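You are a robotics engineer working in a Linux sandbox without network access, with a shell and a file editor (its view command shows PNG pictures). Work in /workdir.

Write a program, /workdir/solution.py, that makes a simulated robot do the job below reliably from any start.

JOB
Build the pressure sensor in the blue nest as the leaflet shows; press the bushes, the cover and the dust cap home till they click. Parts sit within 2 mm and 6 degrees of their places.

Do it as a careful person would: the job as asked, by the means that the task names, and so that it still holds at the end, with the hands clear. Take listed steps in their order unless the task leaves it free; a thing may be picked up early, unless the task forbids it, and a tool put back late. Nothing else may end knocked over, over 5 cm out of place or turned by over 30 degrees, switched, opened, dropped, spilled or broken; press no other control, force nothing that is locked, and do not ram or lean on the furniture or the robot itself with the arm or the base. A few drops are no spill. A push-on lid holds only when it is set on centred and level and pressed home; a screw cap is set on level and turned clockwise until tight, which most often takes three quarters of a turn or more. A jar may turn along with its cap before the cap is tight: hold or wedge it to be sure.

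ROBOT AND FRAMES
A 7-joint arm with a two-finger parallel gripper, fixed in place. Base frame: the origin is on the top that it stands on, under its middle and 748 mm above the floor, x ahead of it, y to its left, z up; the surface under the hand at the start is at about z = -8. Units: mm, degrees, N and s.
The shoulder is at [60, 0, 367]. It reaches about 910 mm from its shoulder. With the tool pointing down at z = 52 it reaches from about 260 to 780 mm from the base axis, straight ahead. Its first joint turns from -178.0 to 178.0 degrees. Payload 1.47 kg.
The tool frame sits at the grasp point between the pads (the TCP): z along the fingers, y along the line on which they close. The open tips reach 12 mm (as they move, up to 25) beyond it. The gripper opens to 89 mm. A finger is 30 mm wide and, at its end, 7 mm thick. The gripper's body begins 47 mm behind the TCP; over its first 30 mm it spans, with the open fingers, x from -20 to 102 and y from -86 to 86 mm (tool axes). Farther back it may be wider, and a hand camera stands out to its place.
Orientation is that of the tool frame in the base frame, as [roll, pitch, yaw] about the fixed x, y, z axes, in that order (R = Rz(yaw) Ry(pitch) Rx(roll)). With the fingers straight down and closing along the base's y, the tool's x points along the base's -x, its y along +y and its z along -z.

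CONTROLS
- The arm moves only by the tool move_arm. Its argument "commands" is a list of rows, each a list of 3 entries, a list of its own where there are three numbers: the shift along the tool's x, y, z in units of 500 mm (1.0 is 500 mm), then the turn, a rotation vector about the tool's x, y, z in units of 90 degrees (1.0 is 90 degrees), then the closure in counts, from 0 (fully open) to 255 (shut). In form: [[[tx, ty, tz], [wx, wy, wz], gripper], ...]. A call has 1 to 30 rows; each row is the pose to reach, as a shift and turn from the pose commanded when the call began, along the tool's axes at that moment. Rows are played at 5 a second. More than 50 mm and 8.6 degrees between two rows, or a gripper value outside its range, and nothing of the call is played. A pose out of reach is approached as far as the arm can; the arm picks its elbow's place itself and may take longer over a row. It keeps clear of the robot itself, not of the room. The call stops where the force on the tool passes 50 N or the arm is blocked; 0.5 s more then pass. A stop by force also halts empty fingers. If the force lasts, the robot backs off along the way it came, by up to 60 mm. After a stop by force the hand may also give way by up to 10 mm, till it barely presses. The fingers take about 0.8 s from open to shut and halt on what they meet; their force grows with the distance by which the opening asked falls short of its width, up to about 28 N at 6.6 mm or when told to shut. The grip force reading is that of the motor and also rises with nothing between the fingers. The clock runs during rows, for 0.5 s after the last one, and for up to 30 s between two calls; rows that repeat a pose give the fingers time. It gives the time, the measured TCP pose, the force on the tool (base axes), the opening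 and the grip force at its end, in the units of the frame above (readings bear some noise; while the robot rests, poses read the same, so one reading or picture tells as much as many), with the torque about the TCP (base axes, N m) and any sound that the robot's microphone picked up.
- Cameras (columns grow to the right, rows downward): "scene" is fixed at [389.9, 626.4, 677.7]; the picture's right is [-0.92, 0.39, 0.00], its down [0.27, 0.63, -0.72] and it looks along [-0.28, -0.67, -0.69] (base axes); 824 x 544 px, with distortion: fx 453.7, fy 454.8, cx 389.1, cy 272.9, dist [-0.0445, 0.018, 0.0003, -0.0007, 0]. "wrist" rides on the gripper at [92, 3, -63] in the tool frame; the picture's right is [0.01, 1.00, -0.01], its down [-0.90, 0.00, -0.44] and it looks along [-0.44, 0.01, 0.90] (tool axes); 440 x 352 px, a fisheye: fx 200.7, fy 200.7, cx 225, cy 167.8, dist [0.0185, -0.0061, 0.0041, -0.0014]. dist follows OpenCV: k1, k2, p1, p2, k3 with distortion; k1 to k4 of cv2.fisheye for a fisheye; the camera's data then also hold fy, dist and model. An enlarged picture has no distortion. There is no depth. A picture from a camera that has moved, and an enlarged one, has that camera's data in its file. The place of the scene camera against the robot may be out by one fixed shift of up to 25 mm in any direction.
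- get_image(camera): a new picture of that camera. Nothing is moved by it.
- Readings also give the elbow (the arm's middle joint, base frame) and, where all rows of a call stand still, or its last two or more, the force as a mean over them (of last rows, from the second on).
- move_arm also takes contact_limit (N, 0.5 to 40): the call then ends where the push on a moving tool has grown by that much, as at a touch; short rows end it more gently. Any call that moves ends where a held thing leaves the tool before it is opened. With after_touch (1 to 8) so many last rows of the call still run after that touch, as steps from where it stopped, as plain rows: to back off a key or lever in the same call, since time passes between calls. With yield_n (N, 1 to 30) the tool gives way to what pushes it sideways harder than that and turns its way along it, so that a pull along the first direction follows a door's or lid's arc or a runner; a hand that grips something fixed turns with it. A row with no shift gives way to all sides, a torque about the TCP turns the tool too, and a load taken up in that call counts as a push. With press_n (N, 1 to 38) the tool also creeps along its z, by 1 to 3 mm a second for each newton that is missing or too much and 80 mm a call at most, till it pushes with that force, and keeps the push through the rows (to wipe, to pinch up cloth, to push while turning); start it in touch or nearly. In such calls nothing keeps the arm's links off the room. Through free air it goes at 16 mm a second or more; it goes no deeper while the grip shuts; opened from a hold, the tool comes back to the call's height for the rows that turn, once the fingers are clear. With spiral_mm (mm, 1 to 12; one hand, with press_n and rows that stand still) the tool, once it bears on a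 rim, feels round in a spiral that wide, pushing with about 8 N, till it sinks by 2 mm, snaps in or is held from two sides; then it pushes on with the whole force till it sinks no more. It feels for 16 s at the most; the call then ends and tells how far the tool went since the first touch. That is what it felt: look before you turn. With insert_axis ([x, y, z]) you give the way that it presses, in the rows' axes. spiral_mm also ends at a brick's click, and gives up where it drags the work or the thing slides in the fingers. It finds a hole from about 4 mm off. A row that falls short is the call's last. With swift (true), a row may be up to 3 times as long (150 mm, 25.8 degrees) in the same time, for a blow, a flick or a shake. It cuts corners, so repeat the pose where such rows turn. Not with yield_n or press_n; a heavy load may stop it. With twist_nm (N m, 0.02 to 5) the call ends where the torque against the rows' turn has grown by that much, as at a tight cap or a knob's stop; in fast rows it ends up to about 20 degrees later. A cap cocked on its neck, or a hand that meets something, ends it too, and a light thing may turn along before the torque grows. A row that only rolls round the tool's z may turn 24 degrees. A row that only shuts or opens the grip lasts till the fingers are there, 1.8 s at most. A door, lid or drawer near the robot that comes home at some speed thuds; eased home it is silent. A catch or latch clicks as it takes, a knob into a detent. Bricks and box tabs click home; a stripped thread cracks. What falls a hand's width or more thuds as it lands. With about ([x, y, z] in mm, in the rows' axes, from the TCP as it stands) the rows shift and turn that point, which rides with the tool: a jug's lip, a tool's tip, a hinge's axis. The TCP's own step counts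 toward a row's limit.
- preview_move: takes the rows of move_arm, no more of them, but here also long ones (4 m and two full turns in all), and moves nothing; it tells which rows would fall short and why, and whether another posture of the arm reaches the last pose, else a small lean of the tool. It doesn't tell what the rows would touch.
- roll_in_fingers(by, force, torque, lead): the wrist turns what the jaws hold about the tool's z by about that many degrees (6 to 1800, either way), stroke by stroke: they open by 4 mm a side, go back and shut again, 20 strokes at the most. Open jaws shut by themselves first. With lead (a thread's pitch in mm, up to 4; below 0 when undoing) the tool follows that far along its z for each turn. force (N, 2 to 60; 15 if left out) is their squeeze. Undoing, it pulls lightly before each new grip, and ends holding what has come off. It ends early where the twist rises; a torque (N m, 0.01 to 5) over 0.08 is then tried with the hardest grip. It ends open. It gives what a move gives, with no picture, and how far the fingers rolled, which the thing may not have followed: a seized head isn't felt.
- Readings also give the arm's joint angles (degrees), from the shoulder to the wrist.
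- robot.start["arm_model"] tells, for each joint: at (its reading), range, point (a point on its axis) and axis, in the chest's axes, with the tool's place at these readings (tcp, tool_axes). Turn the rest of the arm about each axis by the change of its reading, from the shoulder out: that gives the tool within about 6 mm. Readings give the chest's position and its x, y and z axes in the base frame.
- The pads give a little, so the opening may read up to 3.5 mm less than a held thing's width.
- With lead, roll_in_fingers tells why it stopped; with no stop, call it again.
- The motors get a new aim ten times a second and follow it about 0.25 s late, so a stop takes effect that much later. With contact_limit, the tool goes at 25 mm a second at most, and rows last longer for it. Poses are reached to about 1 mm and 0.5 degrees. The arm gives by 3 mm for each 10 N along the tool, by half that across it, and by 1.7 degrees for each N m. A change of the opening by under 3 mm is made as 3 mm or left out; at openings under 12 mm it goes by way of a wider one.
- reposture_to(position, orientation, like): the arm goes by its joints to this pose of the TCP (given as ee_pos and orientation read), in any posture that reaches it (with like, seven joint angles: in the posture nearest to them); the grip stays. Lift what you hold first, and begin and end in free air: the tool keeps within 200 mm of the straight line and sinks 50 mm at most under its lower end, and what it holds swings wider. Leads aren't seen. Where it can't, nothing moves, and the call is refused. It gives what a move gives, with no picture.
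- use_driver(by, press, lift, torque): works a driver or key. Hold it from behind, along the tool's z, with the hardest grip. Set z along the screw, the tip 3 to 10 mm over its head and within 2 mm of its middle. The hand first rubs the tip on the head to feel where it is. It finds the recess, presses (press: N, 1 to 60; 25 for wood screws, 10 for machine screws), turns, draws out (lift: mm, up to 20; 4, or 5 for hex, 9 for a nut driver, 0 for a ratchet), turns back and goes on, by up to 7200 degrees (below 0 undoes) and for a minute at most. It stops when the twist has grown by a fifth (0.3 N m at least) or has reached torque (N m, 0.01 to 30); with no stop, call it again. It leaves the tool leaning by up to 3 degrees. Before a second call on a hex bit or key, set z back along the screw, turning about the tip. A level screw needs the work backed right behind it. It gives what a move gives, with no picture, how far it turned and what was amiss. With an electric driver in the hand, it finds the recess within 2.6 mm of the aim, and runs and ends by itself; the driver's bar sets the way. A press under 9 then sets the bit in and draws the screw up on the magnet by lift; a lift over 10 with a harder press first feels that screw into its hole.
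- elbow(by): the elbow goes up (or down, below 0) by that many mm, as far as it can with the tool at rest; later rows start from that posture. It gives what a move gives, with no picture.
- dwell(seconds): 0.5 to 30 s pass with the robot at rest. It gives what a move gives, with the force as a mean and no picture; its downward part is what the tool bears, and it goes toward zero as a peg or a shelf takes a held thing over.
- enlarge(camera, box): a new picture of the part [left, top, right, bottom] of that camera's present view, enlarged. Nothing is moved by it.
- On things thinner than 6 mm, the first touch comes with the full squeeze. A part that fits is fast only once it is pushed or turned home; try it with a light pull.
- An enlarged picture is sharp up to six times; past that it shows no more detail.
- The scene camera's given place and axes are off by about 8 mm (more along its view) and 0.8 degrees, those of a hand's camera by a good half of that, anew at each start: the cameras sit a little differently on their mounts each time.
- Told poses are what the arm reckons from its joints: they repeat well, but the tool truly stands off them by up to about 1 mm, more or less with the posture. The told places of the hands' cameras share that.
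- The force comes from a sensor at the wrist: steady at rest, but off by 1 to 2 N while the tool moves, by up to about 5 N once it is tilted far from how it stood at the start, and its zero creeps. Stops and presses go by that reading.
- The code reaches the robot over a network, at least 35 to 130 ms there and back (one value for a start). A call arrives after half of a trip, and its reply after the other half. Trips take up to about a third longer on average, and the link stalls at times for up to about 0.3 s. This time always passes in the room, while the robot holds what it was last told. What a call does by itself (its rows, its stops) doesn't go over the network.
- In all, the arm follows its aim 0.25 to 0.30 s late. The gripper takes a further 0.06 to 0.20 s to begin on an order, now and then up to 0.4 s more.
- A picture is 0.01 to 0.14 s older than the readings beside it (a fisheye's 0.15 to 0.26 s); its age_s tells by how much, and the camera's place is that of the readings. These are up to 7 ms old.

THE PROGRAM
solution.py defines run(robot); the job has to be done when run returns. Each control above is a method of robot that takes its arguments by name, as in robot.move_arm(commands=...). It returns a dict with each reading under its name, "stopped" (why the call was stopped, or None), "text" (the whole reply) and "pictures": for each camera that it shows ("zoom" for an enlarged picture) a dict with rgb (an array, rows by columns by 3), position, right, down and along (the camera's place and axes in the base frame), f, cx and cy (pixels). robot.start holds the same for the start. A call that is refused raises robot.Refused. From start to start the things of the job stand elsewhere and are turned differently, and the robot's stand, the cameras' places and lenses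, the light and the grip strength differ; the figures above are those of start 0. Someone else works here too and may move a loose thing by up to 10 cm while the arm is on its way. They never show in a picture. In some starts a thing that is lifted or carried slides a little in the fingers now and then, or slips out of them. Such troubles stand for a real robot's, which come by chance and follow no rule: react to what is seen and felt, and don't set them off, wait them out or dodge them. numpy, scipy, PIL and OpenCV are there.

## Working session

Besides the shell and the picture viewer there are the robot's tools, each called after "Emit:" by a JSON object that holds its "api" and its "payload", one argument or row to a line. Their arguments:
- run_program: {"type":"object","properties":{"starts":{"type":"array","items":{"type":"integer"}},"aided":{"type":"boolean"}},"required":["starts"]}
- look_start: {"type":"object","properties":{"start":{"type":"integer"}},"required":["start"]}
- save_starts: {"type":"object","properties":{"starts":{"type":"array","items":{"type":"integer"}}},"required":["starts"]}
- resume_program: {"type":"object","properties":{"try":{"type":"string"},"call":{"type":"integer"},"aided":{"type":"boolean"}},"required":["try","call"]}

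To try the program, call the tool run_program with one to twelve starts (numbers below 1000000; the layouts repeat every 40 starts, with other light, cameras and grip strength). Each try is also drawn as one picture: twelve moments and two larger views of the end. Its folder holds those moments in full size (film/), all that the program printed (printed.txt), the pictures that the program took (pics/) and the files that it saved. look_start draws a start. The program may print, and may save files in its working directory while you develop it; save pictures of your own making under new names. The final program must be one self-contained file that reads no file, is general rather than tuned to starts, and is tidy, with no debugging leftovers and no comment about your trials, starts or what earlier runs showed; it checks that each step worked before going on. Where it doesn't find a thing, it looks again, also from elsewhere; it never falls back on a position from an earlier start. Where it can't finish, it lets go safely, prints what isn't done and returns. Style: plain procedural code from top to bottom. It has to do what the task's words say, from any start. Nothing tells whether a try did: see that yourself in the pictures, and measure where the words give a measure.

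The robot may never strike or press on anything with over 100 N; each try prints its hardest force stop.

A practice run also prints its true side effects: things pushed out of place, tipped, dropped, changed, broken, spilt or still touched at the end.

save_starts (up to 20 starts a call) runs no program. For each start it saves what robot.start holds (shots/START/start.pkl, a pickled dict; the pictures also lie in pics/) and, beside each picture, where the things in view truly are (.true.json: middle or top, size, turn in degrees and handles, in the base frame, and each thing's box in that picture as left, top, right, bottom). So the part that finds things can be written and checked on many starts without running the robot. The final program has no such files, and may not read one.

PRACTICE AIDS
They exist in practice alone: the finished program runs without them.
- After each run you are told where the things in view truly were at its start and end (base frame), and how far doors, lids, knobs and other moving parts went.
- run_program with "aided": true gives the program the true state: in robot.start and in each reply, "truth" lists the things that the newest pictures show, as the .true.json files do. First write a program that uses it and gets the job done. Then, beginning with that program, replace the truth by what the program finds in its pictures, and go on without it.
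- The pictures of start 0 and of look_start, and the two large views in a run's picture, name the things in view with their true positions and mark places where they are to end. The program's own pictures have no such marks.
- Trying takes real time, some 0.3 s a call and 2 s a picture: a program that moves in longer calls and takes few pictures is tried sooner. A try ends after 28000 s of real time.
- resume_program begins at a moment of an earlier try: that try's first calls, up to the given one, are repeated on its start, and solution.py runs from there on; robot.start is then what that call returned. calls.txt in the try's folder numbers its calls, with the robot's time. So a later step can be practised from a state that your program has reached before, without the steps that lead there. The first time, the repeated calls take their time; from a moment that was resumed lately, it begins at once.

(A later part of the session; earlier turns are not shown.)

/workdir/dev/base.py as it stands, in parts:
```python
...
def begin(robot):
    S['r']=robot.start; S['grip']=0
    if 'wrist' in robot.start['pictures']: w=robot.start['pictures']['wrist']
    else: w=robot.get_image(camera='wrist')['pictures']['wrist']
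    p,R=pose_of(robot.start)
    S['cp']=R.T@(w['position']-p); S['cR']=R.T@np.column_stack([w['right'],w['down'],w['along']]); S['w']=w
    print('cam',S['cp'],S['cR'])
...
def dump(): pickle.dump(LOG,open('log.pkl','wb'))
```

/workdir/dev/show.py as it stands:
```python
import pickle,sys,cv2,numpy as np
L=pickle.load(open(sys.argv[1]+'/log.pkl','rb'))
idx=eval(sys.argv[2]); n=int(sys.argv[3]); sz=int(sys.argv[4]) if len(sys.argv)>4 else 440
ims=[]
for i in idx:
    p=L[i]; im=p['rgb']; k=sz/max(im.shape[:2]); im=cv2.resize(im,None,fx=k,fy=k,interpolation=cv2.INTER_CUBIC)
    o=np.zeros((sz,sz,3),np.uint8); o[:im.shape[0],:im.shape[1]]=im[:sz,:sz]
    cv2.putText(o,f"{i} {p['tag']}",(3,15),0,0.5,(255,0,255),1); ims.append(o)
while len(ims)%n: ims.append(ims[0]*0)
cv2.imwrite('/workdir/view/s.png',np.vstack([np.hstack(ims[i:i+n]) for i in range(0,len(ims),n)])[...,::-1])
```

```bash
cd /workdir; grep -v '^snap' runs/006_start0/printed.txt | head -62 | cut -c1-330; grep '^go' runs/006_start0/printed.txt | awk '{print NR, $0}' | sed -e 's/None \[[^]]*\]//' | awk 'NR%5==0' | cut -c1-170
```

```text
cam [ 90.9   2.7 -62.3] [[ 0.0106 -0.8967 -0.4425]
 [ 0.9999  0.006   0.0119]
 [-0.0081 -0.4426  0.8967]]
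go [300. 300. 330.] err [ 0.  -0.6 -0.3] [ 0.09  0.05 -0.1 ] None [0.1, 0.2, -0.1] 88.8 [58.1, -16.6, -6.3, 133.5, -1.9, 63.0, -66.9] [] 1.17
go [450.  50. 150.] err [ 0.5 -0.3  0.2] [-0.2  0.1  0. ] None [-0.2, 0.1, 0.3] 88.8 [26.6, 5.5, -18.9, 144.6, 3.0, 30.4, 5.1] [] 1.93
[0, 0, 0] [-0.3  0.4  0.2] [179.7, 0.0, 0.1] [-0.2  0.4  0.2] [179.7, 0.0, 0.1] [26.7, 5.4, -18.9, 144.6, 2.9, 30.4, 5.2]
[0, 0, 0] [-0.2  0.4  0.2] [179.7, 0.0, 0.1] [-0.2  0.4  0.2] [179.7, 0.1, 0.1] [26.7, 5.4, -18.9, 144.6, 2.9, 30.4, 5.2]
[0.3, 0, 0] [-0.2  0.4  0.2] [179.7, 0.1, 0.1] [-0.2  0.4  0.2] [179.7, 0.1, 0.1] [26.7, 5.4, -18.9, 144.6, 2.9, 30.4, 5.2]
[0.3, 0, 0] [1.3 1.3 0.3] [179.7, 0.0, 0.2] [1.2 1.2 0.2] [179.7, 0.1, 0.1] [26.7, 5.6, -18.8, 144.3, 3.1, 30.5, 5.1]
[0.3, 0, 0] [1.2 1.2 0.2] [179.7, 0.1, 0.1] [1.2 1.2 0.2] [179.7, 0.0, 0.1] [26.7, 5.6, -18.9, 144.4, 3.1, 30.4, 5.1]
[0.3, 0, 0] [1.2 1.2 0.2] [179.7, 0.0, 0.1] [1.2 1.2 0.2] [179.7, 0.0, 0.1] [26.7, 5.6, -18.9, 144.4, 3.1, 30.4, 5.1]
[-0.3, 0, 0] [1.2 1.2 0.2] [179.7, 0.0, 0.1] [1.2 1.2 0.2] [179.7, 0.1, 0.1] [26.7, 5.6, -18.9, 144.4, 3.1, 30.4, 5.1]
[-0.3, 0, 0] [1.2 1.2 0.2] [179.7, 0.0, 0.1] [1.2 1.2 0.2] [179.7, 0.1, 0.1] [26.7, 5.6, -18.9, 144.4, 3.1, 30.4, 5.1]
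[-0.3, 0, 0] [1.2 1.2 0.2] [179.7, 0.0, 0.1] [1.2 1.2 0.2] [179.7, 0.1, 0.1] [26.7, 5.6, -18.9, 144.4, 3.1, 30.4, 5.1]
[-0.3, 0, 0] [-0.3  0.3  0. ] [179.7, 0.1, 0.1] [-0.2  0.4  0.1] [179.7, 0.0, 0.1] [26.7, 5.4, -18.9, 144.7, 3.0, 30.4, 5.1]
[0, 0.3, 0] [-0.2  0.4  0.1] [179.7, 0.1, 0.1] [-0.2  0.3  0.1] [179.7, 0.1, 0.1] [26.7, 5.4, -18.9, 144.6, 3.0, 30.4, 5.1]
[0, 0.3, 0] [-0.2  0.4  0.1] [179.7, 0.1, 0.1] [-0.2  0.4  0.1] [179.7, 0.1, 0.1] [26.7, 5.4, -18.9, 144.6, 3.0, 30.4, 5.1]
[0, 0.3, 0] [-0.2  0.4  0.1] [179.7, 0.1, 0.1] [-0.2  0.4  0.1] [179.7, 0.1, 0.1] [26.7, 5.4, -18.9, 144.6, 3.0, 30.4, 5.1]
[0, 0.3, 0] [ 0.3 -0.9  0.2] [179.7, 0.0, 0.1] [ 0.2 -0.8  0.1] [179.7, 0.1, 0.1] [26.5, 5.5, -19.0, 144.6, 3.0, 30.4, 4.9]
[0, -0.3, 0] [ 0.2 -0.8  0.2] [179.7, 0.1, 0.1] [ 0.2 -0.8  0.2] [179.7, 0.1, 0.1] [26.5, 5.5, -19.0, 144.6, 3.0, 30.4, 4.9]
[0, -0.3, 0] [-0.3  0.5  0.2] [179.7, 0.1, 0.2] [-0.2  0.3  0.2] [179.7, 0.0, 0.1] [26.7, 5.4, -18.9, 144.6, 3.0, 30.3, 5.2]
[0, -0.3, 0] [-0.2  0.3  0.2] [179.7, 0.1, 0.1] [-0.2  0.3  0.2] [179.7, 0.1, 0.1] [26.6, 5.4, -18.9, 144.6, 3.0, 30.4, 5.1]
[0, -0.3, 0] [-0.2  0.3  0.2] [179.7, 0.0, 0.1] [-0.2  0.3  0.2] [179.7, 0.1, 0.1] [26.6, 5.4, -18.9, 144.6, 3.0, 30.4, 5.1]
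[0, 0, 10] [ 0.3  0.3 -9.4] [179.7, 0.1, 0.1] [ 0.1  0.3 -9.6] [179.7, 0.1, 0.1] [26.4, 7.2, -18.5, 144.6, 4.2, 28.7, 4.2]
[0, 0, 10] [ -0.6   0.5 -19.9] [179.7, 0.1, 0.2] [ -0.6   0.6 -19.6] [179.7, 0.0, 0.1] [26.2, 9.0, -17.9, 144.9, 5.5, 26.8, 3.3]
[0, 0, 10] [  0.3   0.1 -29.6] [179.7, 0.1, 0.1] [  0.    0.1 -29.7] [179.7, 0.1, 0.1] [29.3, 11.2, -20.7, 144.7, 8.7, 25.2, 0.9]
[0, 0, 10] [ -0.2   0.8 -39.2] [179.7, 0.1, 0.1] [ -0.4   0.9 -39.2] [179.7, 0.1, 0.1] [28.7, 12.9, -19.7, 144.7, 10.2, 23.6, -0.1]
[0, 0, -10] [ -0.7   0.6 -29.6] [179.7, 0.0, 0.2] [ -0.5   0.7 -29.6] [179.7, 0.1, 0.1] [29.2, 11.0, -20.6, 144.9, 8.5, 25.1, 1.2]
[0, 0, -10] [ -0.4   0.2 -19.9] [179.7, 0.0, 0.1] [ -0.4   0.4 -19.8] [179.7, 0.1, 0.1] [29.6, 9.2, -21.3, 144.9, 6.8, 26.8, 2.4]
[0, 0, -10] [-0.1  0.  -9.4] [179.7, 0.0, 0.2] [ 0.   0.  -9.5] [179.7, 0.1, 0.1] [29.8, 7.3, -21.8, 144.8, 5.1, 28.6, 3.5]
[0, 0, -10] [-0.4 -0.1  0.4] [179.7, 0.0, 0.2] [-0.4 -0.1  0.2] [179.7, 0.1, 0.1] [30.0, 5.4, -22.2, 144.7, 3.5, 30.4, 4.6]
would fall short: row 1 (row 1: the arm is stretched; short by 118.0 mm and 0.0 degrees; no clear posture reaches the last pose from here)
{'stopped': None, 'text': 'would fall short: row 1, 2 (row 1: joint 4 at its end (1 is at the shoulder); short by 25.0 mm and 0.0 degrees; another posture of the arm reaches the last pose)', 'would fall short': 'row 1, 2 (row 1: joint 4 at its end (1 is at the shoulder); short by 25.0 mm and 0.0 degrees; another posture of the a
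every row is in reach
go [470.   0.  90.] err [ 0.   1.2 -0.3] [-0.03 -0.09 -0.2 ] None [-0.1, -0.1, 0.3] 88.8 [-0.8, 18.0, 0.9, 141.4, -0.7, 20.6, -159.2] [] 2.46
0 88.8 0.0 60.4
40 74.8 0.0 62.8
80 60.8 0.2 65.0
120 46.8 0.0 67.3
160 32.8 0.1 69.5
190 22.8 0.0 71.9
220 12.0 0.0 74.2
240 6.0 0.1 76.3
255 0.0 21.8 78.5
go [400. 150. 150.] err [ 0.2 -0.1  1.5] [ 0.33 -0.24  0.  ] None [0.2, 0.0, 0.6] 88.8 [28.0, 1.3, -4.3, 149.4, 0.7, 28.9, -16.9] [] 1.85
go [308.5 203.3 143.9] err [-0.47 -0.65 -0.14] [-0.2   0.03  0.3 ] None [0.0, -0.2, 0.0] 88.8 [29.4, -5.6, 10.3, 159.3, 1.9, 26.4, 137.7] [] 2.46
go [317.1 214.3 143.9] err [ 0.86  0.23 -0.34] [-0.07  0.27  0.1 ] None [-0.1, 0.0, 0.0] 88.8 [32.8, -2.9, 7.1, 156.2, 1.0, 26.9, 68.9] [] 1.36
go [309.8 226.2 143.9] err [-0.34 -0.16  0.66] [0.22 0.05 0.  ] None [0.5, -0.1, 0.0] 88.8 [36.0, -3.0, 6.2, 156.3, 1.1, 26.5, 1.2] [] 1.41
go [296.2 223.4 143.9] err [-0.07  0.14 -0.84] [-0.06 -0.13 -0.3 ] None [0.0, -0.4, -0.2] 88.8 [39.7, -4.7, 3.9, 158.6, 0.4, 26.0, -66.5] [] 1.27
go [294.1 209.6 143.9] err [-0.12 -0.26 -0.54] [ 0.2 -0.1  0.1] None [0.3, -0.1, 0.4] 88.8 [43.9, -6.8, -2.3, 160.8, -0.4, 25.8, -138.1] [] 1.32
go [325.9 181.6 139. ] err [ 0.29 -0.42  0.62] [-0.1   0.28 -0.5 ] None [0.2, 0.1, 0.2] 88.8 [37.5, -0.3, -11.9, 153.6, 33.4, 36.9, -132.6] [] 1.15
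go [262.6 257.  131.5] err [-0.72 -0.35 -0.04] [-0.05 -0.41  0.3 ] None [0.8, -0.2, 0.4] 88.8 [47.9, 2.9, 12.3, 151.3, -33.5, 37.7, -41.2] [] 0.96
go [347.  257.4 131.5] err [ 0.35  0.32 -0.64] [-0.26  0.17  0.13] None [0.1, -0.1, 0.2] 88.8 [41.3, 18.6, 0.3, 127.2, 0.5, 54.5, 1.2] [] 1.54
go [271.6 194.1 139. ] err [-0.82 -0.09 -0.48] [ 0.14 -0.02  0.03] None [0.4, -0.1, 0.2] 88.8 [37.3, -12.9, 5.7, 181.3, -2.1, -8.6, 5.1] [] 1.23
go [284.1 248.4 139. ] err [0.11 0.32 0.22] [-0.06  0.07 -0.03] None [0.0, 0.0, 0.1] 88.8 [14.2, 2.9, 41.9, 150.3, -34.9, 38.9, 135.8] [] 3.05
go [347.4 173.  131.5] err [ 0.92  0.05 -0.44] [ 0.06 -0.07  0.07] None [-0.2, 0.2, 0.2] 88.8 [0.2, 4.1, 22.4, 150.4, 30.9, 36.0, 45.8] [] 1.15
go [117. 282. 105.] err [ 59.  -28.5   7. ] [4.14 2.64 3.23] None [0.2, -0.3, 0.2] 88.8 [20.2, -7.2, 50.8, 167.9, 35.2, 16.6, 95.3] [] 1.15
go [128.2 271.7  76.2] err [ 0.53 -0.01  0.44] [ 0.31  0.05 -0.27] None [0.0, -0.1, 0.4] 88.8 [32.4, 8.3, 34.8, 165.4, -31.2, 8.8, 159.4] [] 0.78
go [128.7 271.7  90. ] err [-0.5  0.1 -0.7] None None [-0.1, -0.2, 0.2] 88.8 [22.5, 3.5, 49.6, 166.7, -12.1, 11.4, 145.6] [] 0.53
go [ 44.8 275.4 111.7] err [34.77 -1.32 -9.18] [ -0.18   0.22 -29.27] None [0.0, 0.0, 0.2] 88.8 [31.0, -4.4, 59.2, 167.8, 15.7, 15.1, 95.7] [] 1.15
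go [ 44.8 275.4 111.7] err [34.97 -1.22 -9.28] [ -0.18   0.22 -29.37] None [-0.1, 0.0, 0.3] 88.8 [31.0, -4.4, 59.1, 167.8, 15.6, 15.1, 95.8] [] 0.51
go [130.5 289.   90. ] err [ 0.71 -0.38  0.4 ] [ 0.11 -0.08  0.13] None [0.2, -0.2, 0.2] 88.8 [22.6, 6.8, 47.8, 163.1, -22.8, 13.2, 83.7] [] 0.85
5 go [308.5 203.3 143.9] err [-0.47 -0.65 -0.14] [-0.2   0.03  0.3 ]  88.8 [29.4, -5.6, 10.3, 159.3, 1.9, 26.4, 137.7] [] 2.46
10 go [325.9 181.6 139. ] err [ 0.29 -0.42  0.62] [-0.1   0.28 -0.5 ]  88.8 [37.5, -0.3, -11.9, 153.6, 33.4, 36.9, -132.6] [] 1.15
15 go [347.4 173.  131.5] err [ 0.92  0.05 -0.44] [ 0.06 -0.07  0.07]  88.8 [0.2, 4.1, 22.4, 150.4, 30.9, 36.0, 45.8] [] 1.15
20 go [ 44.8 275.4 111.7] err [34.97 -1.22 -9.28] [ -0.18   0.22 -29.37]  88.8 [31.0, -4.4, 59.1, 167.8, 15.6, 15.1, 95.8] [] 0.51
25 go [115.1 297.1  76.2] err [0.25 0.14 0.64] [-0.02 -0.1  -0.07]  88.8 [19.7, 15.7, 48.4, 158.9, -49.0, 15.8, 36.5] [] 0.48
30 go [168.1 333.4 111.7] err [ 0.94  0.47 -0.08] [-0.08  0.07  0.23]  88.8 [-13.0, 38.9, 76.9, 148.0, -64.3, 42.7, -111.6] [] 1.57
35 go [ 70.7 378.2  90. ] err [ 0.  -0.3 -0.9] None  88.8 [9.5, 51.5, 72.5, 141.2, -74.9, 51.0, -170.3] [] 0.44
40 go [ 57.3 390.2  90. ] err [ -2.68 -14.51   4.4 ] [   1.06   -0.2  -129.29]  88.8 [4.8, 79.7, 83.1, 141.0, -89.4, 78.2, -175.2] [] 0.48
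45 go [102.6 443.3 113.7] err [-0.74 -0.21  0.56] [0.14 0.04 0.3 ]  88.8 [8.3, 80.5, 85.2, 127.2, -85.4, 80.4, -105.2] [] 1.63
50 go [381.7 356.7  90. ] err [ 0.2 -0.7  0.2] None  88.8 [-22.2, 81.9, 81.5, 119.2, -86.8, 78.8, -172.2] [] 0.49
55 go [374.9 362.6  90. ] err [ 2.45 -4.66  0.3 ] [  -0.21   -0.2  -136.38]  88.8 [-22.1, 84.2, 82.8, 119.4, -88.4, 81.1, -175.3] [] 0.5
60 go [449.  377.8  90. ] err [ 0.02  0.44 -0.5 ] [-0.06  0.19  0.02]  88.8 [-16.5, 85.1, 82.1, 104.7, -87.0, 81.2, -110.9] [] 1.47
65 go [447.3  56.5  90. ] err [ 0.1 -0.3 -0.9] None  88.8 [-75.6, 81.2, 82.2, 137.7, -89.7, 78.2, -166.7] [] 0.96
70 go [426.1  55.9  90. ] err [14.8  11.61  0.3 ] [ 5.200e-01 -1.100e-01 -1.293e+02]  88.8 [-74.9, 82.4, 82.8, 138.9, -90.7, 79.3, -175.1] [] 0.51
75 go [506.7  20.7  90. ] err [ 0.23  0.14 -1.3 ] [-0.07  0.35  0.1 ]  88.8 [-72.4, 83.1, 82.3, 126.0, -88.7, 80.0, -105.1] [] 1.54
80 go [576.7 192.6  90. ] err [ 33.38 -69.29   8.1 ] [ -0.1    0.11 -73.19]  88.8 [-45.2, 91.1, 87.7, 99.5, -91.3, 88.0, -175.4] [] 0.52
85 go [603.9 128.   40.8] err [ 6.21 -4.67 57.34] [-1.8000e-01  4.0000e-02 -1.4319e+02]  88.8 [-45.2, 91.1, 87.7, 99.5, -91.3, 88.0, -175.4] [] 0.5
90 go [687.1  99.6  67.9] err [-0.03  0.61  0.08] [ 0.1  -0.35  0.21]  88.8 [-35.8, 94.0, 86.6, 78.6, -93.5, 85.6, -120.0] [] 0.84
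95 go [596.9 129.7  67.9] err [ 28.26 -66.59  30.68] [ -0.    -0.   -72.84]  88.8 [-50.7, 91.2, 87.8, 98.3, -91.5, 88.1, -175.5] [] 0.47
100 go [620.2  50.   90. ] err [ 0.07 -0.18 -0.5 ] [-0.22 -0.05  0.06]  88.8 [-53.1, 94.2, 88.9, 99.9, -94.6, 89.8, -29.0] [] 2.3
105 go [627.  59. 101.] err [-0.2  0.2 -0.1] [-0.06 -0.44 -0.24]  88.8 [-51.3, 92.7, 89.3, 98.5, -93.1, 89.5, -98.5] [] 0.68
110 go [572.9 187.8  90. ] err [  1.93 -10.94  22.7 ] [ -0.19  -0.33 -71.13]  88.8 [-42.1, 94.8, 92.3, 104.7, -94.3, 93.6, -175.4] [] 0.51
115 go [571.4 166.7  51.8] err [ 0.57 -0.19  0.64] [-0.   -0.   -0.03]  88.8 [-44.2, 99.6, 86.9, 105.1, -100.1, 89.5, -27.7] [] 0.81
120 go [630. 181. 110.] err [-4.4  0.4 -0.7] [-0.08  0.06 -5.62]  88.8 [-34.8, 89.8, 88.2, 91.3, -89.8, 88.4, -175.5] [] 1.55
125 go [627.1 191.9  49.8] err [-0.82 -9.51 50.24] [ -0.    -0.54 -75.72]  88.8 [-34.8, 92.8, 89.6, 91.5, -93.3, 89.7, -175.2] [] 0.82
130 go [625.5 170.8  90. ] err [-0.9  0.4  0.4] None  88.8 [-36.8, 96.0, 91.0, 92.7, -96.0, 91.0, -32.2] [] 0.51
135 go [655.3 257.2  65.5] err [-6.68 -6.77 44.74] [ -0.17   0.11 -12.39]  88.8 [-20.7, 91.4, 90.2, 77.0, -91.4, 90.1, -175.1] [] 0.46
140 go [652.  266.   65.5] err [ -3.25 -15.74  44.84] [  -0.22   -0.17 -152.39]  88.8 [-20.7, 91.4, 90.2, 77.0, -91.4, 90.1, -175.1] [] 0.51
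145 go [725.7 248.9  96.8] err [0.25 0.01 0.3 ] [-0.09  0.11  0.01]  88.8 [-2.0, 92.3, 90.3, 41.5, -91.7, 88.6, -134.2] [] 0.46
```

```bash
cd /workdir; grep '^snap' runs/006_start0/printed.txt | cut -d'[' -f1 | cut -c6-28 | tr '\n' ';'; python3 dev/show.py runs/006_start0 '[0,1,2,3,9,10,11,15,17,21,20,22]' 4
```

```text
0 fing0 None 200.7 225.;1 fing0 ;2 fing0 ;3 fing0 ;4 fing40 None 200.7 225;5 fing40 ;6 fing80 None 200.7 225;7 fing80 ;8 fing120 None 200.7 22;9 fing120 ;10 fing120 ;11 fing120 ;12 fing160 None 200.7 2;13 fing160 ;14 fing190 None 200.7 2;15 fing190 ;16 fing220 None 200.7 2;17 fing220 ;18 fing240 None 200.7 2;19 fing240 ;20 fing255 None 200.7 2;21 fing255 ;22 nest ;23 nest ;24 nest ;25 nest ;26 nest ;27 nest ;28 nest ;29 nest ;30 nest ;31 nest ;32 nest ;33 open housing ;34 open housing ;35 open housing ;36 open housing ;37 open housing ;38 open housing ;39 stem cover ;40 stem cover ;41 stem cover ;42 stem cover ;43 stem cover ;44 stem cover ;45 circuit board ;46 circuit board ;47 circuit board ;48 circuit board ;49 circuit board ;50 circuit board ;51 contact block ;52 contact block ;53 contact block ;54 contact block ;55 contact block ;56 contact block ;57 flanged bush ;58 flanged bush ;59 flanged bush ;60 flanged bush ;61 flanged bush ;62 flanged bush ;63 dust cap ;64 dust cap ;65 dust cap ;66 dust cap ;67 dust cap ;68 dust cap ;69 gel ring ;70 gel ring ;71 gel ring ;72 gel ring ;73 gel ring ;74 gel ring ;75 stem seal ;76 stem seal ;77 stem seal ;78 stem seal ;79 stem seal ;80 stem seal ;81 cover gasket ;82 cover gasket ;83 cover gasket ;84 cover gasket ;85 cover gasket ;86 cover gasket ;
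```

View /workdir/view/s.png

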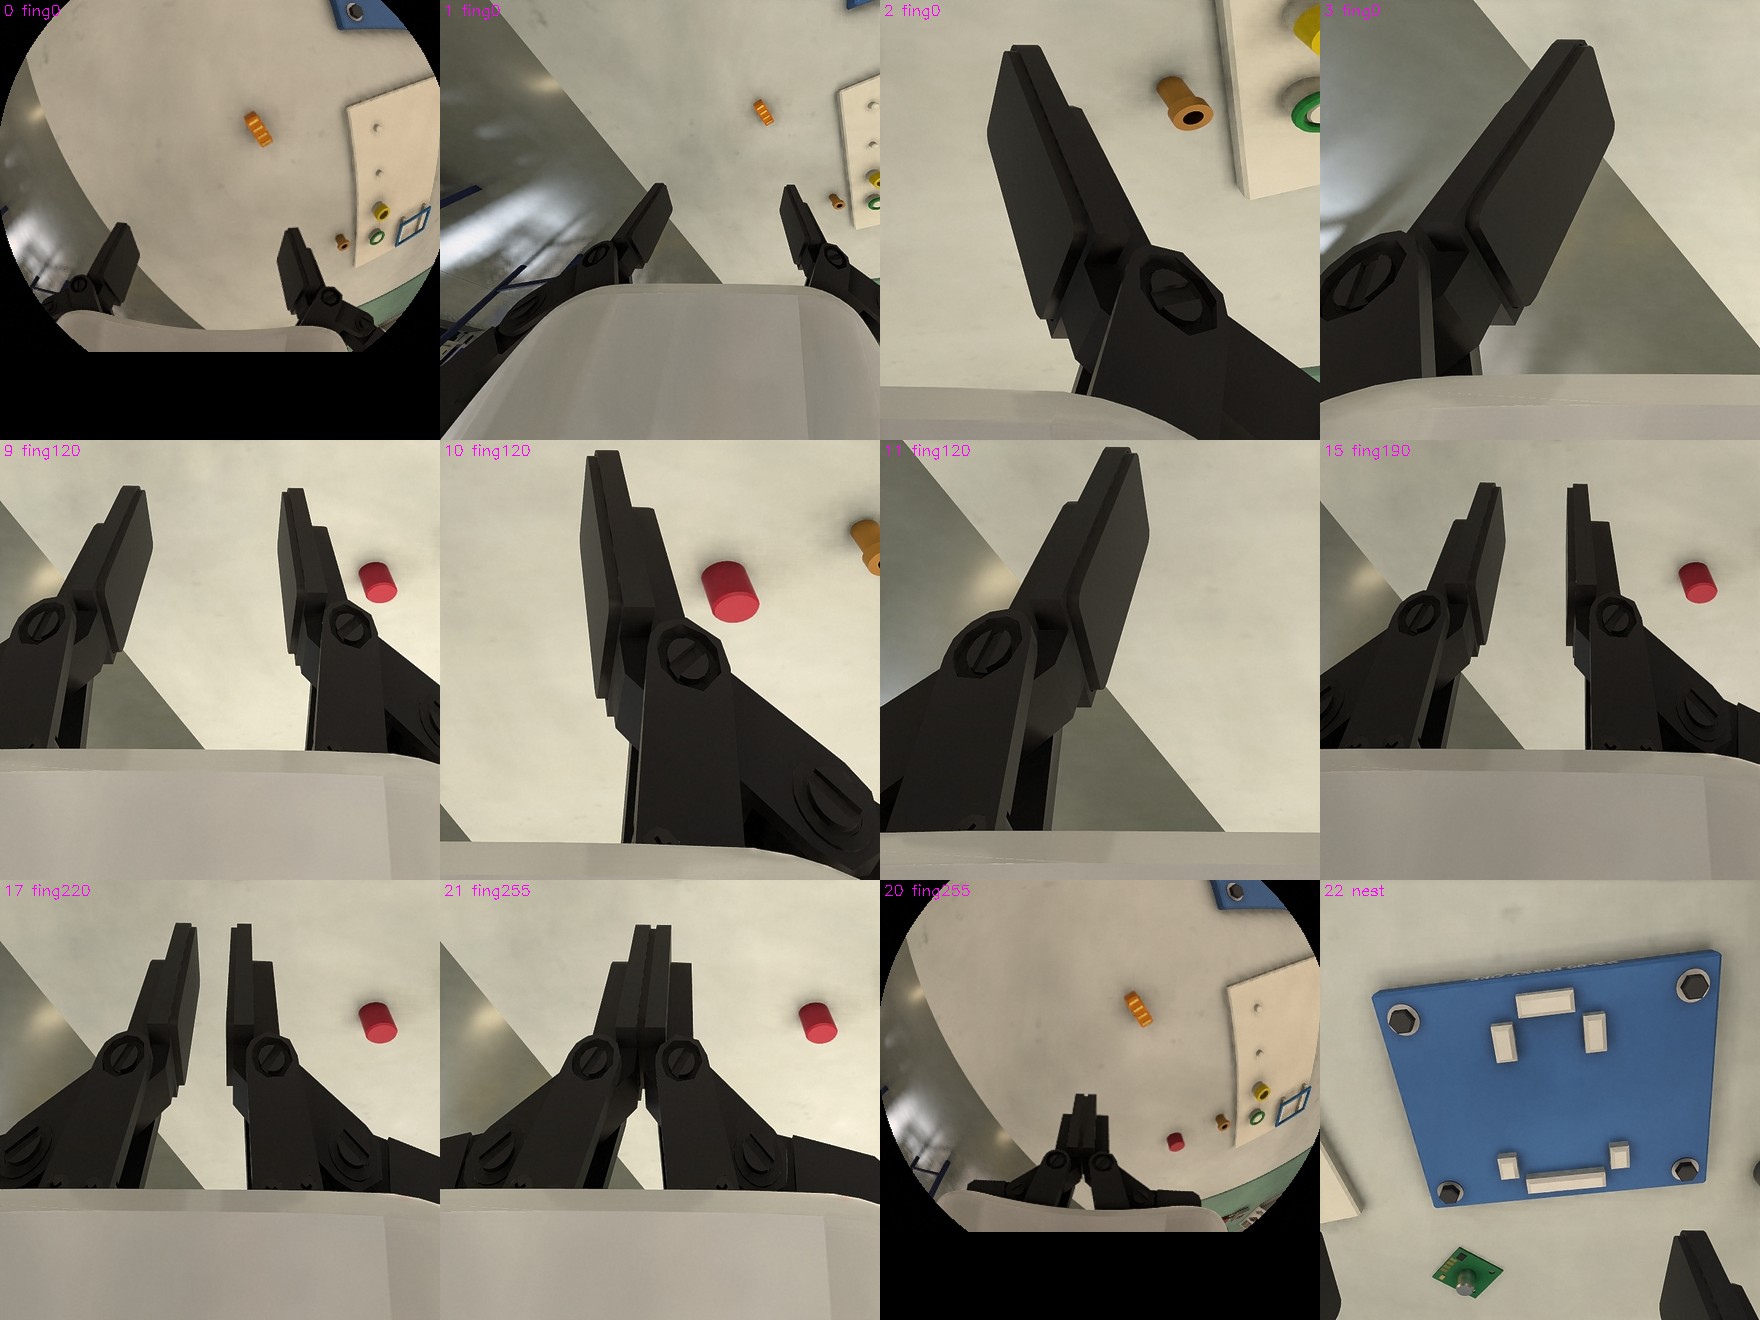

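```bash
cd /workdir; cat > dev/mt.py <<'E'
import numpy as np, cv2, pickle
from scipy.spatial.transform import Rotation as Rot
from scipy.spatial import ConvexHull
from scipy.optimize import least_squares
def T(R=np.eye(3),p=(0,0,0)):
    M=np.eye(4); M[:3,:3]=R; M[:3,3]=p; return M
def Tv(v): return T(Rot.from_rotvec(v[3:6],degrees=True).as_matrix(),v[:3])
def flat(x,y,z,yaw): return Tv([x,y,z,0,0,yaw])
def ap(M,P): return P@M[:3,:3].T+M[:3,3]
inv=np.linalg.inv
def cam(p):
    R=np.column_stack([p['right'],p['down'],p['along']]); u,_,v=np.linalg.svd(R)
    return T(u@v,p['position'])
def proj(p,C):
    return C[:,:2]/C[:,2:]*p['f']+[p['cx'],p['cy']]
def ortho(p,C,M,half,res,grid=10):
    n=int(2*half*res); g=(np.arange(n)+.5)/res-half
    X,Y=np.meshgrid(g,-g); P=np.column_stack([X.ravel(),Y.ravel(),0*X.ravel()])
    uv=proj(p,ap(inv(C)@M,P)).astype(np.float32).reshape(n,n,2)
    im=cv2.remap(p['rgb'],uv[...,0],uv[...,1],cv2.INTER_CUBIC)
    if grid:
        o=im.copy()
        for k in np.arange(-(half//grid)*grid,half,grid):
            u=int(round((k+half)*res-.5)); cv2.line(o,(u,0),(u,n),(255,0,255),1); cv2.line(o,(0,u),(n,u),(255,0,255),1)
        im=cv2.addWeighted(im,.8,o,.2,0)
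        for k in np.arange(-(half//grid)*grid,half,grid):
            u=int((k+half)*res); cv2.putText(im,'%d'%k,(u-8,12),0,.35,(255,0,0),1); cv2.putText(im,'%d'%-k,(0,u+4),0,.35,(255,0,0),1)
    return im
def rect(x0,x1,y0,y1,z,i=0): return np.array([[x0+i,y0+i,z],[x1-i,y0+i,z],[x1-i,y1-i,z],[x0+i,y1-i,z]],float)
def circ(x,y,r,z,n=32):
    a=np.arange(n)*2*np.pi/n; r=r*(1+(np.pi/n)**2/3); return np.column_stack([x+r*np.cos(a),y+r*np.sin(a),np.full(n,float(z))])
def box(x0,x1,y0,y1,z0,z1,c=0.0,h=None):
    if not c: return np.vstack([rect(x0,x1,y0,y1,z0),rect(x0,x1,y0,y1,z1)])
    return np.vstack([rect(x0,x1,y0,y1,z0),rect(x0,x1,y0,y1,z1-(c if h is None else h)),rect(x0,x1,y0,y1,z1,c)])
def cbox(x0,x1,y0,y1,z0,z1,c):
    return np.vstack([rect(x0,x1,y0,y1,z,c) for z in (z0,z1)]+[rect(x0+a,x1-a,y0+c-a,y1-c+a,z) for z in (z0+c,z1-c) for a in (0,c)])
def lathe(x,y,*prof): return np.vstack([circ(x,y,r,z) for r,z in prof])
def hidden(P,eye,solids,eps=0.12):
    D=eye-P; h=np.zeros(len(P),bool)
    for V in solids:
        E=np.unique(ConvexHull(V).equations.round(5),axis=0)
        a=P@E[:,:3].T+E[:,3]+eps; b=D@E[:,:3].T; t=-a/np.where(abs(b)<1e-9,1e-9,b)
        h|=np.maximum(np.where(b<0,t,-1).max(1),0)<np.where(b>=0,t,9).min(1)
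    return h
def samples(p,CM,model,step=4):
    """model: dict(solid=[V], loop=[V], blind=[V]); returns index pairs + fraction"""
    S=model['solid']; Lp=model.get('loop',[]); V=np.vstack(S+Lp); uv=proj(p,ap(CM,V)); I=[];J=[];F=[];G=[]; o=0
    for k,W in enumerate(S+Lp):
        ids=o+(cv2.convexHull(uv[o:o+len(W)].astype(np.float32),returnPoints=False).ravel() if k<len(S) else np.arange(len(W))); o+=len(W)
        nx=np.roll(ids,-1); l=np.linalg.norm(uv[nx]-uv[ids],axis=1); c=np.r_[0,np.cumsum(l)]
        t=np.arange(step/2,min(c[-1],2e4),step); e=np.searchsorted(c,t)-1
        I+=[ids[e]];J+=[nx[e]];F+=[(t-c[e])/l[e]];G+=[np.full(len(e),k)]
    I,J,F,G=map(np.concatenate,(I,J,F,G)); P=V[I]+(V[J]-V[I])*F[:,None]; u=proj(p,ap(CM,P))
    d=uv[J]-uv[I]; N=np.column_stack([d[:,1],-d[:,0]])/np.linalg.norm(d,axis=1)[:,None]
    h,w=p['rgb'].shape[:2]
    ok=(u[:,0]>4)&(u[:,0]<w-5)&(u[:,1]>4)&(u[:,1]<h-5)&~hidden(P,inv(CM)[:3,3],S+model.get('blind',[]))
    return I[ok],J[ok],F[ok],u[ok],N[ok],G[ok]
def search(p,u,N,L,thr=0.012):
    if 'sm' not in p: p['sm']=cv2.GaussianBlur(np.sqrt(p['rgb'].astype(np.float32)/255) if p.get('gam') else p['rgb'].astype(np.float32)/255,(0,0),0.8)
    t=np.arange(-L-1,L+1.01,0.5); Tn=np.column_stack([-N[:,1],N[:,0]]); pr=0
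    for s in (-1.5,0,1.5):
        q=(u[:,None]+N[:,None]*t[None,:,None]+s*Tn[:,None]).astype(np.float32)
        pr=pr+cv2.remap(p['sm'],q[...,0],q[...,1],cv2.INTER_LINEAR,borderMode=cv2.BORDER_REPLICATE)/3
    g=np.linalg.norm(pr[:,2:]-pr[:,:-2],axis=2); t=t[1:-1]
    pk=(g[:,1:-1]>=g[:,2:])&(g[:,1:-1]>g[:,:-2])
    sc=np.where(pk,np.sqrt(g[:,1:-1])*np.exp(-0.5*(t[1:-1]/(0.6*L))**2),0); k=sc.argmax(1)+1; r=np.arange(len(u))
    a,b,c=g[r,k-1],g[r,k],g[r,k+1]; d=t[k]+0.5*0.5*(a-c)/np.minimum(a-2*b+c,-1e-9)
    return d,(sc.max(1)>0)&(b>thr),b
def bundle(x,free,scene,Ls=(10,6,4,3,2,2),prior=None,verbose=True):
    """scene(x)->list of (pic, cam<-model matrix, model)"""
    x=dict(x); x0=dict(x)
    for L in Ls:
        obs=[]
        for p,CM,m in scene(x):
            I,J,F,u,N,G=samples(p,CM,m)
            if len(I)==0: obs.append((I,J,F,u,N)); continue
            d,ok,b=search(p,u,N,L)
            obs.append((I[ok],J[ok],F[ok],(u+N*d[:,None])[ok],N[ok]))
        def res(v):
            y=dict(x); y.update(zip(free,v)); out=[]
            for (p,CM,m),(I,J,F,q,N) in zip(scene(y),obs):
                V=np.vstack(m['solid']+m.get('loop',[])); P=V[I]+(V[J]-V[I])*F[:,None]
                out.append(((proj(p,ap(CM,P))-q)*N).sum(1))
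            out.append(np.array([(y[k]-x0[k])/(prior or {}).get(k,5.) for k in free]))
            return np.concatenate(out)
        v=np.array([x[k] for k in free],float); r0=res(v)
        Jm=np.column_stack([(res(v+1e-3*e)-r0)/1e-3 for e in np.eye(len(v))]); dv=0*v
        for it in range(15):
            r=r0+Jm@dv; w=1/(1+(r/(0.2*L))**2); w[-len(v):]=1
            dv=-np.linalg.solve(Jm.T@(Jm*w[:,None]),Jm.T@(w*r0))
        x.update(zip(free,v+dv)); r=res(v+dv)
        if verbose: print('L',L,'n',len(r),'med',np.median(abs(r)).round(3))
    return x
def overlay(p,CM,m,k=2,gam=1):
    im=cv2.resize((255*(p['rgb']/255)**gam).astype(np.uint8),None,fx=k,fy=k,interpolation=cv2.INTER_CUBIC)
    I,J,F,u,N,G=samples(p,CM,m,3)
    for a in (u+.5)*k-.5: im[int(round(a[1])),int(round(a[0]))]=(255,0,255); im[int(round(a[1]))+1,int(round(a[0]))]=(255,0,255)
    return im
def save(ims,n,name='s'):
    h=max(i.shape[0] for i in ims); w=max(i.shape[1] for i in ims)
    ims=[np.pad(i,((0,h-i.shape[0]),(0,w-i.shape[1]),(0,0))) for i in ims]
    while len(ims)%n: ims.append(ims[0]*0)
    cv2.imwrite(f'/workdir/view/{name}.png',np.vstack([np.hstack(ims[i:i+n]) for i in range(0,len(ims),n)])[...,::-1])
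def pr(x,keys=None): print({k:round(float(x[k]),2) for k in (keys or x)})
E
cat > dev/a1.py <<'E'
from mt import *
L=pickle.load(open('../runs/006_start0/log.pkl','rb'))
save([ortho(L[i],cam(L[i]),flat(305,215,2,0),110,4) for i in (22,24)],2)
E
cd dev; python3 a1.py
```

```text
(no output)
```

View /workdir/view/s.png

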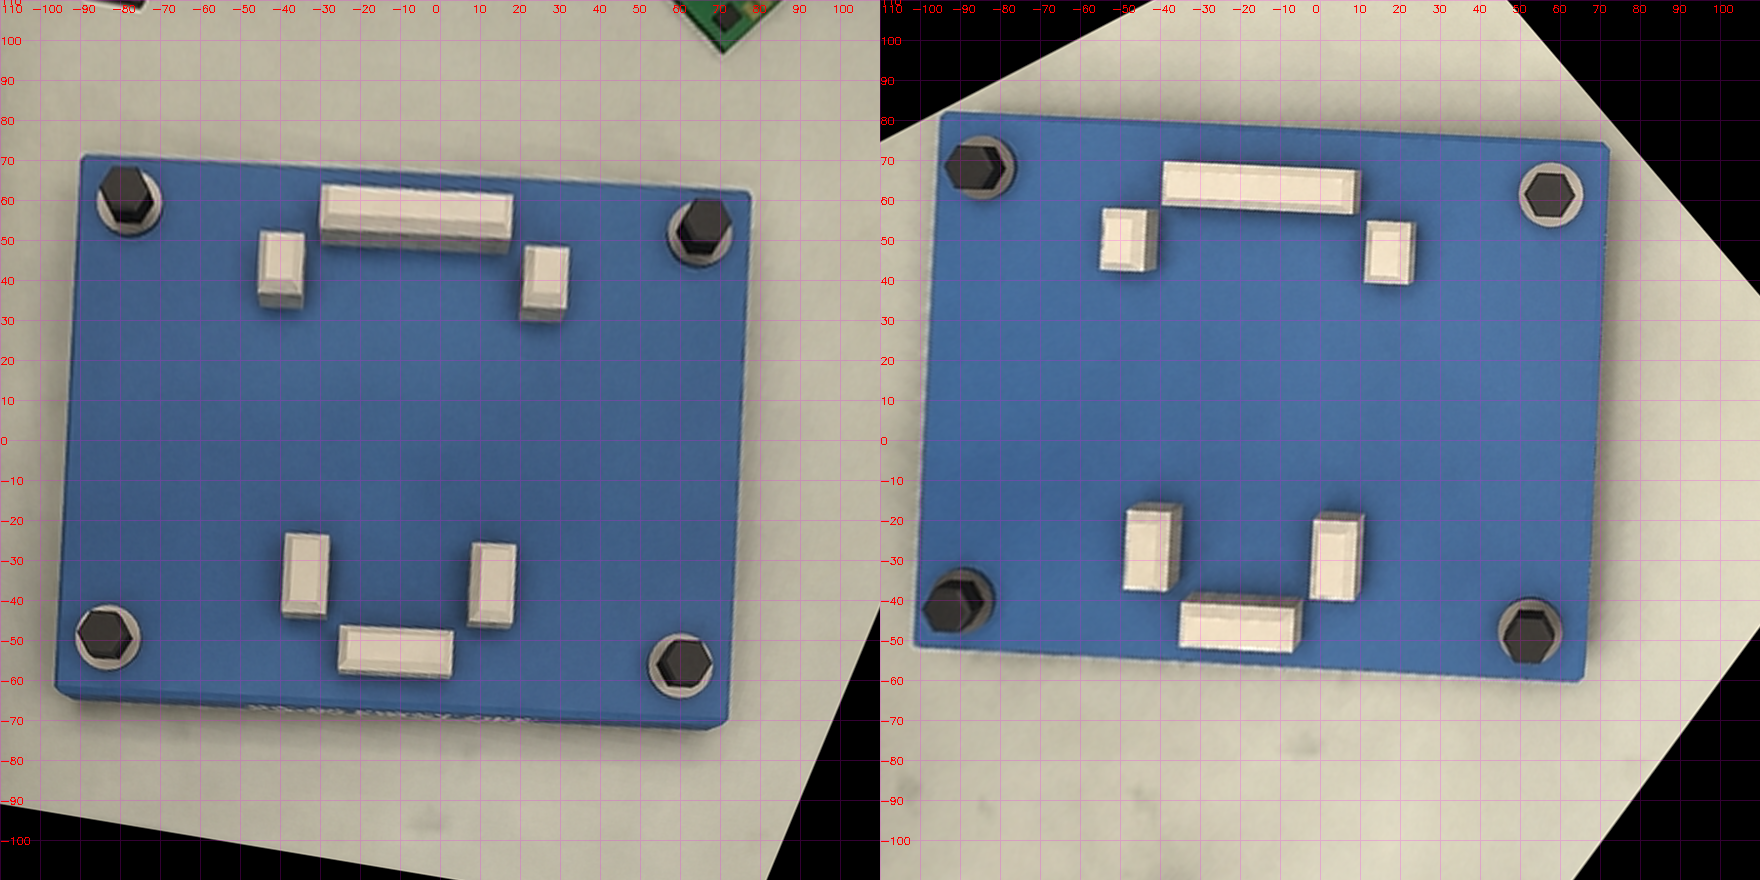

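```bash
cd /workdir/dev; cat > a2.py <<'E'
from mt import *
L=pickle.load(open('../runs/006_start0/log.pkl','rb'))
V=L[22:33]
def nest(x):
    g=x
    S=[cbox(-g['a'],g['a'],-g['b'],g['b'],-g['t'],0,g['c'])]; Lp=[]
    B=[(-g['w1'],g['w1'],g['y1'],g['y1']+g['d']),(-g['w2'],g['w2'],g['y2']-g['d'],g['y2']),
       (g['x3'],g['x3']+g['d'],g['y3'],g['y3b']),(-g['x3']-g['d'],-g['x3'],g['y3'],g['y3b']),
       (g['x4'],g['x4']+g['d'],g['y4'],g['y4b']),(-g['x4']-g['d'],-g['x4'],g['y4'],g['y4b'])]
    for b in B: S.append(box(*b,0,g['h'],g['ch'],g['chh']))
    bl=[]
    for sx in (1,-1):
        for sy in (1,-1):
            S.append(lathe(sx*g['bx'],sy*g['by'],(g['br'],0),(g['br'],g['bh']))); bl.append(lathe(sx*72,sy*55,(7,0),(7,8)))
    return dict(solid=S,loop=Lp,blind=bl)
D=dict(a=84,b=67,t=10,c=1,w1=23.5,y1=50,d=11,w2=14,y2=-44.5,x3=27,y3=30,y3b=45,x4=17.7,y4=-42,y4b=-21,h=9,ch=2.5,chh=2.5,bx=71.5,by=54.5,br=8,bh=1.5)
x=dict(D,px=293,py=220,pz=2,pa=0,pb=0,yaw=-3,m0=0,m1=0,m2=0,m3=0,m4=0,m5=0,fs=0)
def mount(x): return Tv([x['m%d'%i] for i in range(6)])
def pose(x): return Tv([x['px'],x['py'],x['pz'],x['pa'],x['pb'],x['yaw']])
# corners
C=[]
for p in V:
    r=p['rgb'].astype(int); m=((r[...,2]-r[...,0])>30).astype(np.uint8)
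    c=max(cv2.findContours(m,0,1)[0],key=cv2.contourArea); q=cv2.approxPolyN(cv2.convexHull(c),4).reshape(4,2)
    u=proj(p,ap(inv(cam(p))@pose(x),rect(-84,84,-67,67,0)))
    C.append(q[np.linalg.norm(u[:,None]-q[None],axis=2).argmin(1)])
fr=['px','py','pz','yaw']+['m%d'%i for i in range(6)]
def res(v):
    y=dict(x); y.update(zip(fr,v))
    return np.concatenate([(proj(p,ap(inv(cam(p)@mount(y))@pose(y),rect(-84,84,-67,67,-2)))-c).ravel() for p,c in zip(V,C)])
x.update(zip(fr,least_squares(res,[x[k] for k in fr],loss='cauchy',f_scale=2).x)); pr(x,fr)
def scene(x):
    m=nest(x); out=[]
    for i,p in enumerate(V):
        out.append((p,np.diag([1+x['fs']/100,1+x['fs']/100,1,1])@inv(cam(p)@mount(x))@T(p=[x.get('e%d%d'%(i,k),0) for k in range(3)])@pose(x),m))
    return out
x=bundle(x,fr,scene,(8,5))
x=bundle(x,fr+list(D),scene,(8,5,4,3,2,2)); pr(x)
pickle.dump(x,open('nestfit.pkl','wb'))
y=bundle(x,fr+list(D)+['fs','pa','pb'],scene,(3,2,2)); pr(y)
E=['e%d%d'%(i,k) for i in range(11) for k in range(3)]
y=bundle(dict(x,**{k:0 for k in E}),fr+list(D)+E+['pa','pb'],scene,(3,2,2,2),prior={k:0.02 for k in E}); pr(y)
save([overlay(*s) for s in scene(x)[0:6:5]],2)
E
time python3 a2.py
```

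```text
{'px': 291.24, 'py': 219.39, 'pz': 3.9, 'yaw': -3.06, 'm0': 6.77, 'm1': 3.58, 'm2': 2.81, 'm3': -0.01, 'm4': -0.29, 'm5': 0.18}
L 8 n 5446 med 0.594
L 5 n 5169 med 0.489
L 8 n 5461 med 0.299
L 5 n 5320 med 0.241
L 4 n 5030 med 0.188
L 3 n 5606 med 0.184
L 2 n 5517 med 0.172
L 2 n 5449 med 0.171
{'a': 85.04, 'b': 68.06, 't': 13.09, 'c': 1.59, 'w1': 23.37, 'y1': 47.36, 'd': 10.6, 'w2': 13.81, 'y2': -49.49, 'x3': 27.14, 'y3': 30.98, 'y3b': 45.7, 'x4': 17.59, 'y4': -46.79, 'y4b': -25.22, 'h': 6.82, 'ch': 1.46, 'chh': 1.38, 'bx': 71.23, 'by': 54.23, 'br': 7.78, 'bh': 2.13, 'px': 290.87, 'py': 219.32, 'pz': 4.93, 'pa': 0.0, 'pb': 0.0, 'yaw': -2.35, 'm0': 6.92, 'm1': 2.31, 'm2': -1.81, 'm3': -0.37, 'm4': -0.26, 'm5': -0.53, 'fs': 0.0}
L 3 n 5531 med 0.171
L 2 n 5540 med 0.165
L 2 n 5520 med 0.162
{'a': 85.86, 'b': 68.7, 't': 13.33, 'c': 1.67, 'w1': 23.6, 'y1': 47.8, 'd': 10.69, 'w2': 13.93, 'y2': -49.97, 'x3': 27.41, 'y3': 31.25, 'y3b': 46.11, 'x4': 17.76, 'y4': -47.24, 'y4b': -25.68, 'h': 6.74, 'ch': 1.34, 'chh': 1.24, 'bx': 71.93, 'by': 54.74, 'br': 7.86, 'bh': 2.04, 'px': 290.74, 'py': 219.39, 'pz': 4.95, 'pa': -0.1, 'pb': 0.05, 'yaw': -2.33, 'm0': 6.98, 'm1': 2.16, 'm2': -4.97, 'm3': -0.41, 'm4': -0.26, 'm5': -0.54, 'fs': 0.46}
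L 3 n 5563 med 0.153
L 2 n 5590 med 0.148
L 2 n 5561 med 0.148
L 2 n 5579 med 0.147
{'a': 86.04, 'b': 68.85, 't': 13.29, 'c': 1.64, 'w1': 23.66, 'y1': 47.89, 'd': 10.73, 'w2': 13.97, 'y2': -50.07, 'x3': 27.46, 'y3': 31.31, 'y3b': 46.22, 'x4': 17.8, 'y4': -47.35, 'y4b': -25.7, 'h': 6.48, 'ch': 1.01, 'chh': 1.0, 'bx': 72.06, 'by': 54.86, 'br': 7.88, 'bh': 2.02, 'px': 290.72, 'py': 219.4, 'pz': 5.01, 'pa': -0.08, 'pb': 0.06, 'yaw': -2.33, 'm0': 6.98, 'm1': 2.29, 'm2': -4.52, 'm3': -0.38, 'm4': -0.26, 'm5': -0.55, 'fs': 0.0, 'e00': 0.02, 'e01': 0.01, 'e02': 0.01, 'e10': -0.0, 'e11': -0.03, 'e12': -0.01, 'e20': 0.01, 'e21': -0.01, 'e22': 0.0, 'e30': 0.01, 'e31': -0.01, 'e32': 0.01, 'e40': -0.01, 'e41': -0.01, 'e42': -0.01, 'e50': -0.01, 'e51': 0.03, 'e52': -0.0, 'e60': 0.01, 'e61': 0.01, 'e62': -0.0, 'e70': -0.02, 'e71': 0.01, 'e72': 0.01, 'e80': -0.03, 'e81': -0.01, 'e82': 0.0, 'e90': -0.0, 'e91': 0.0, 'e92': 0.0, 'e100': 0.02, 'e101': -0.0, 'e102': -0.01}
real	0m2.768s
user	0m4.303s
sys	0m0.151s
```

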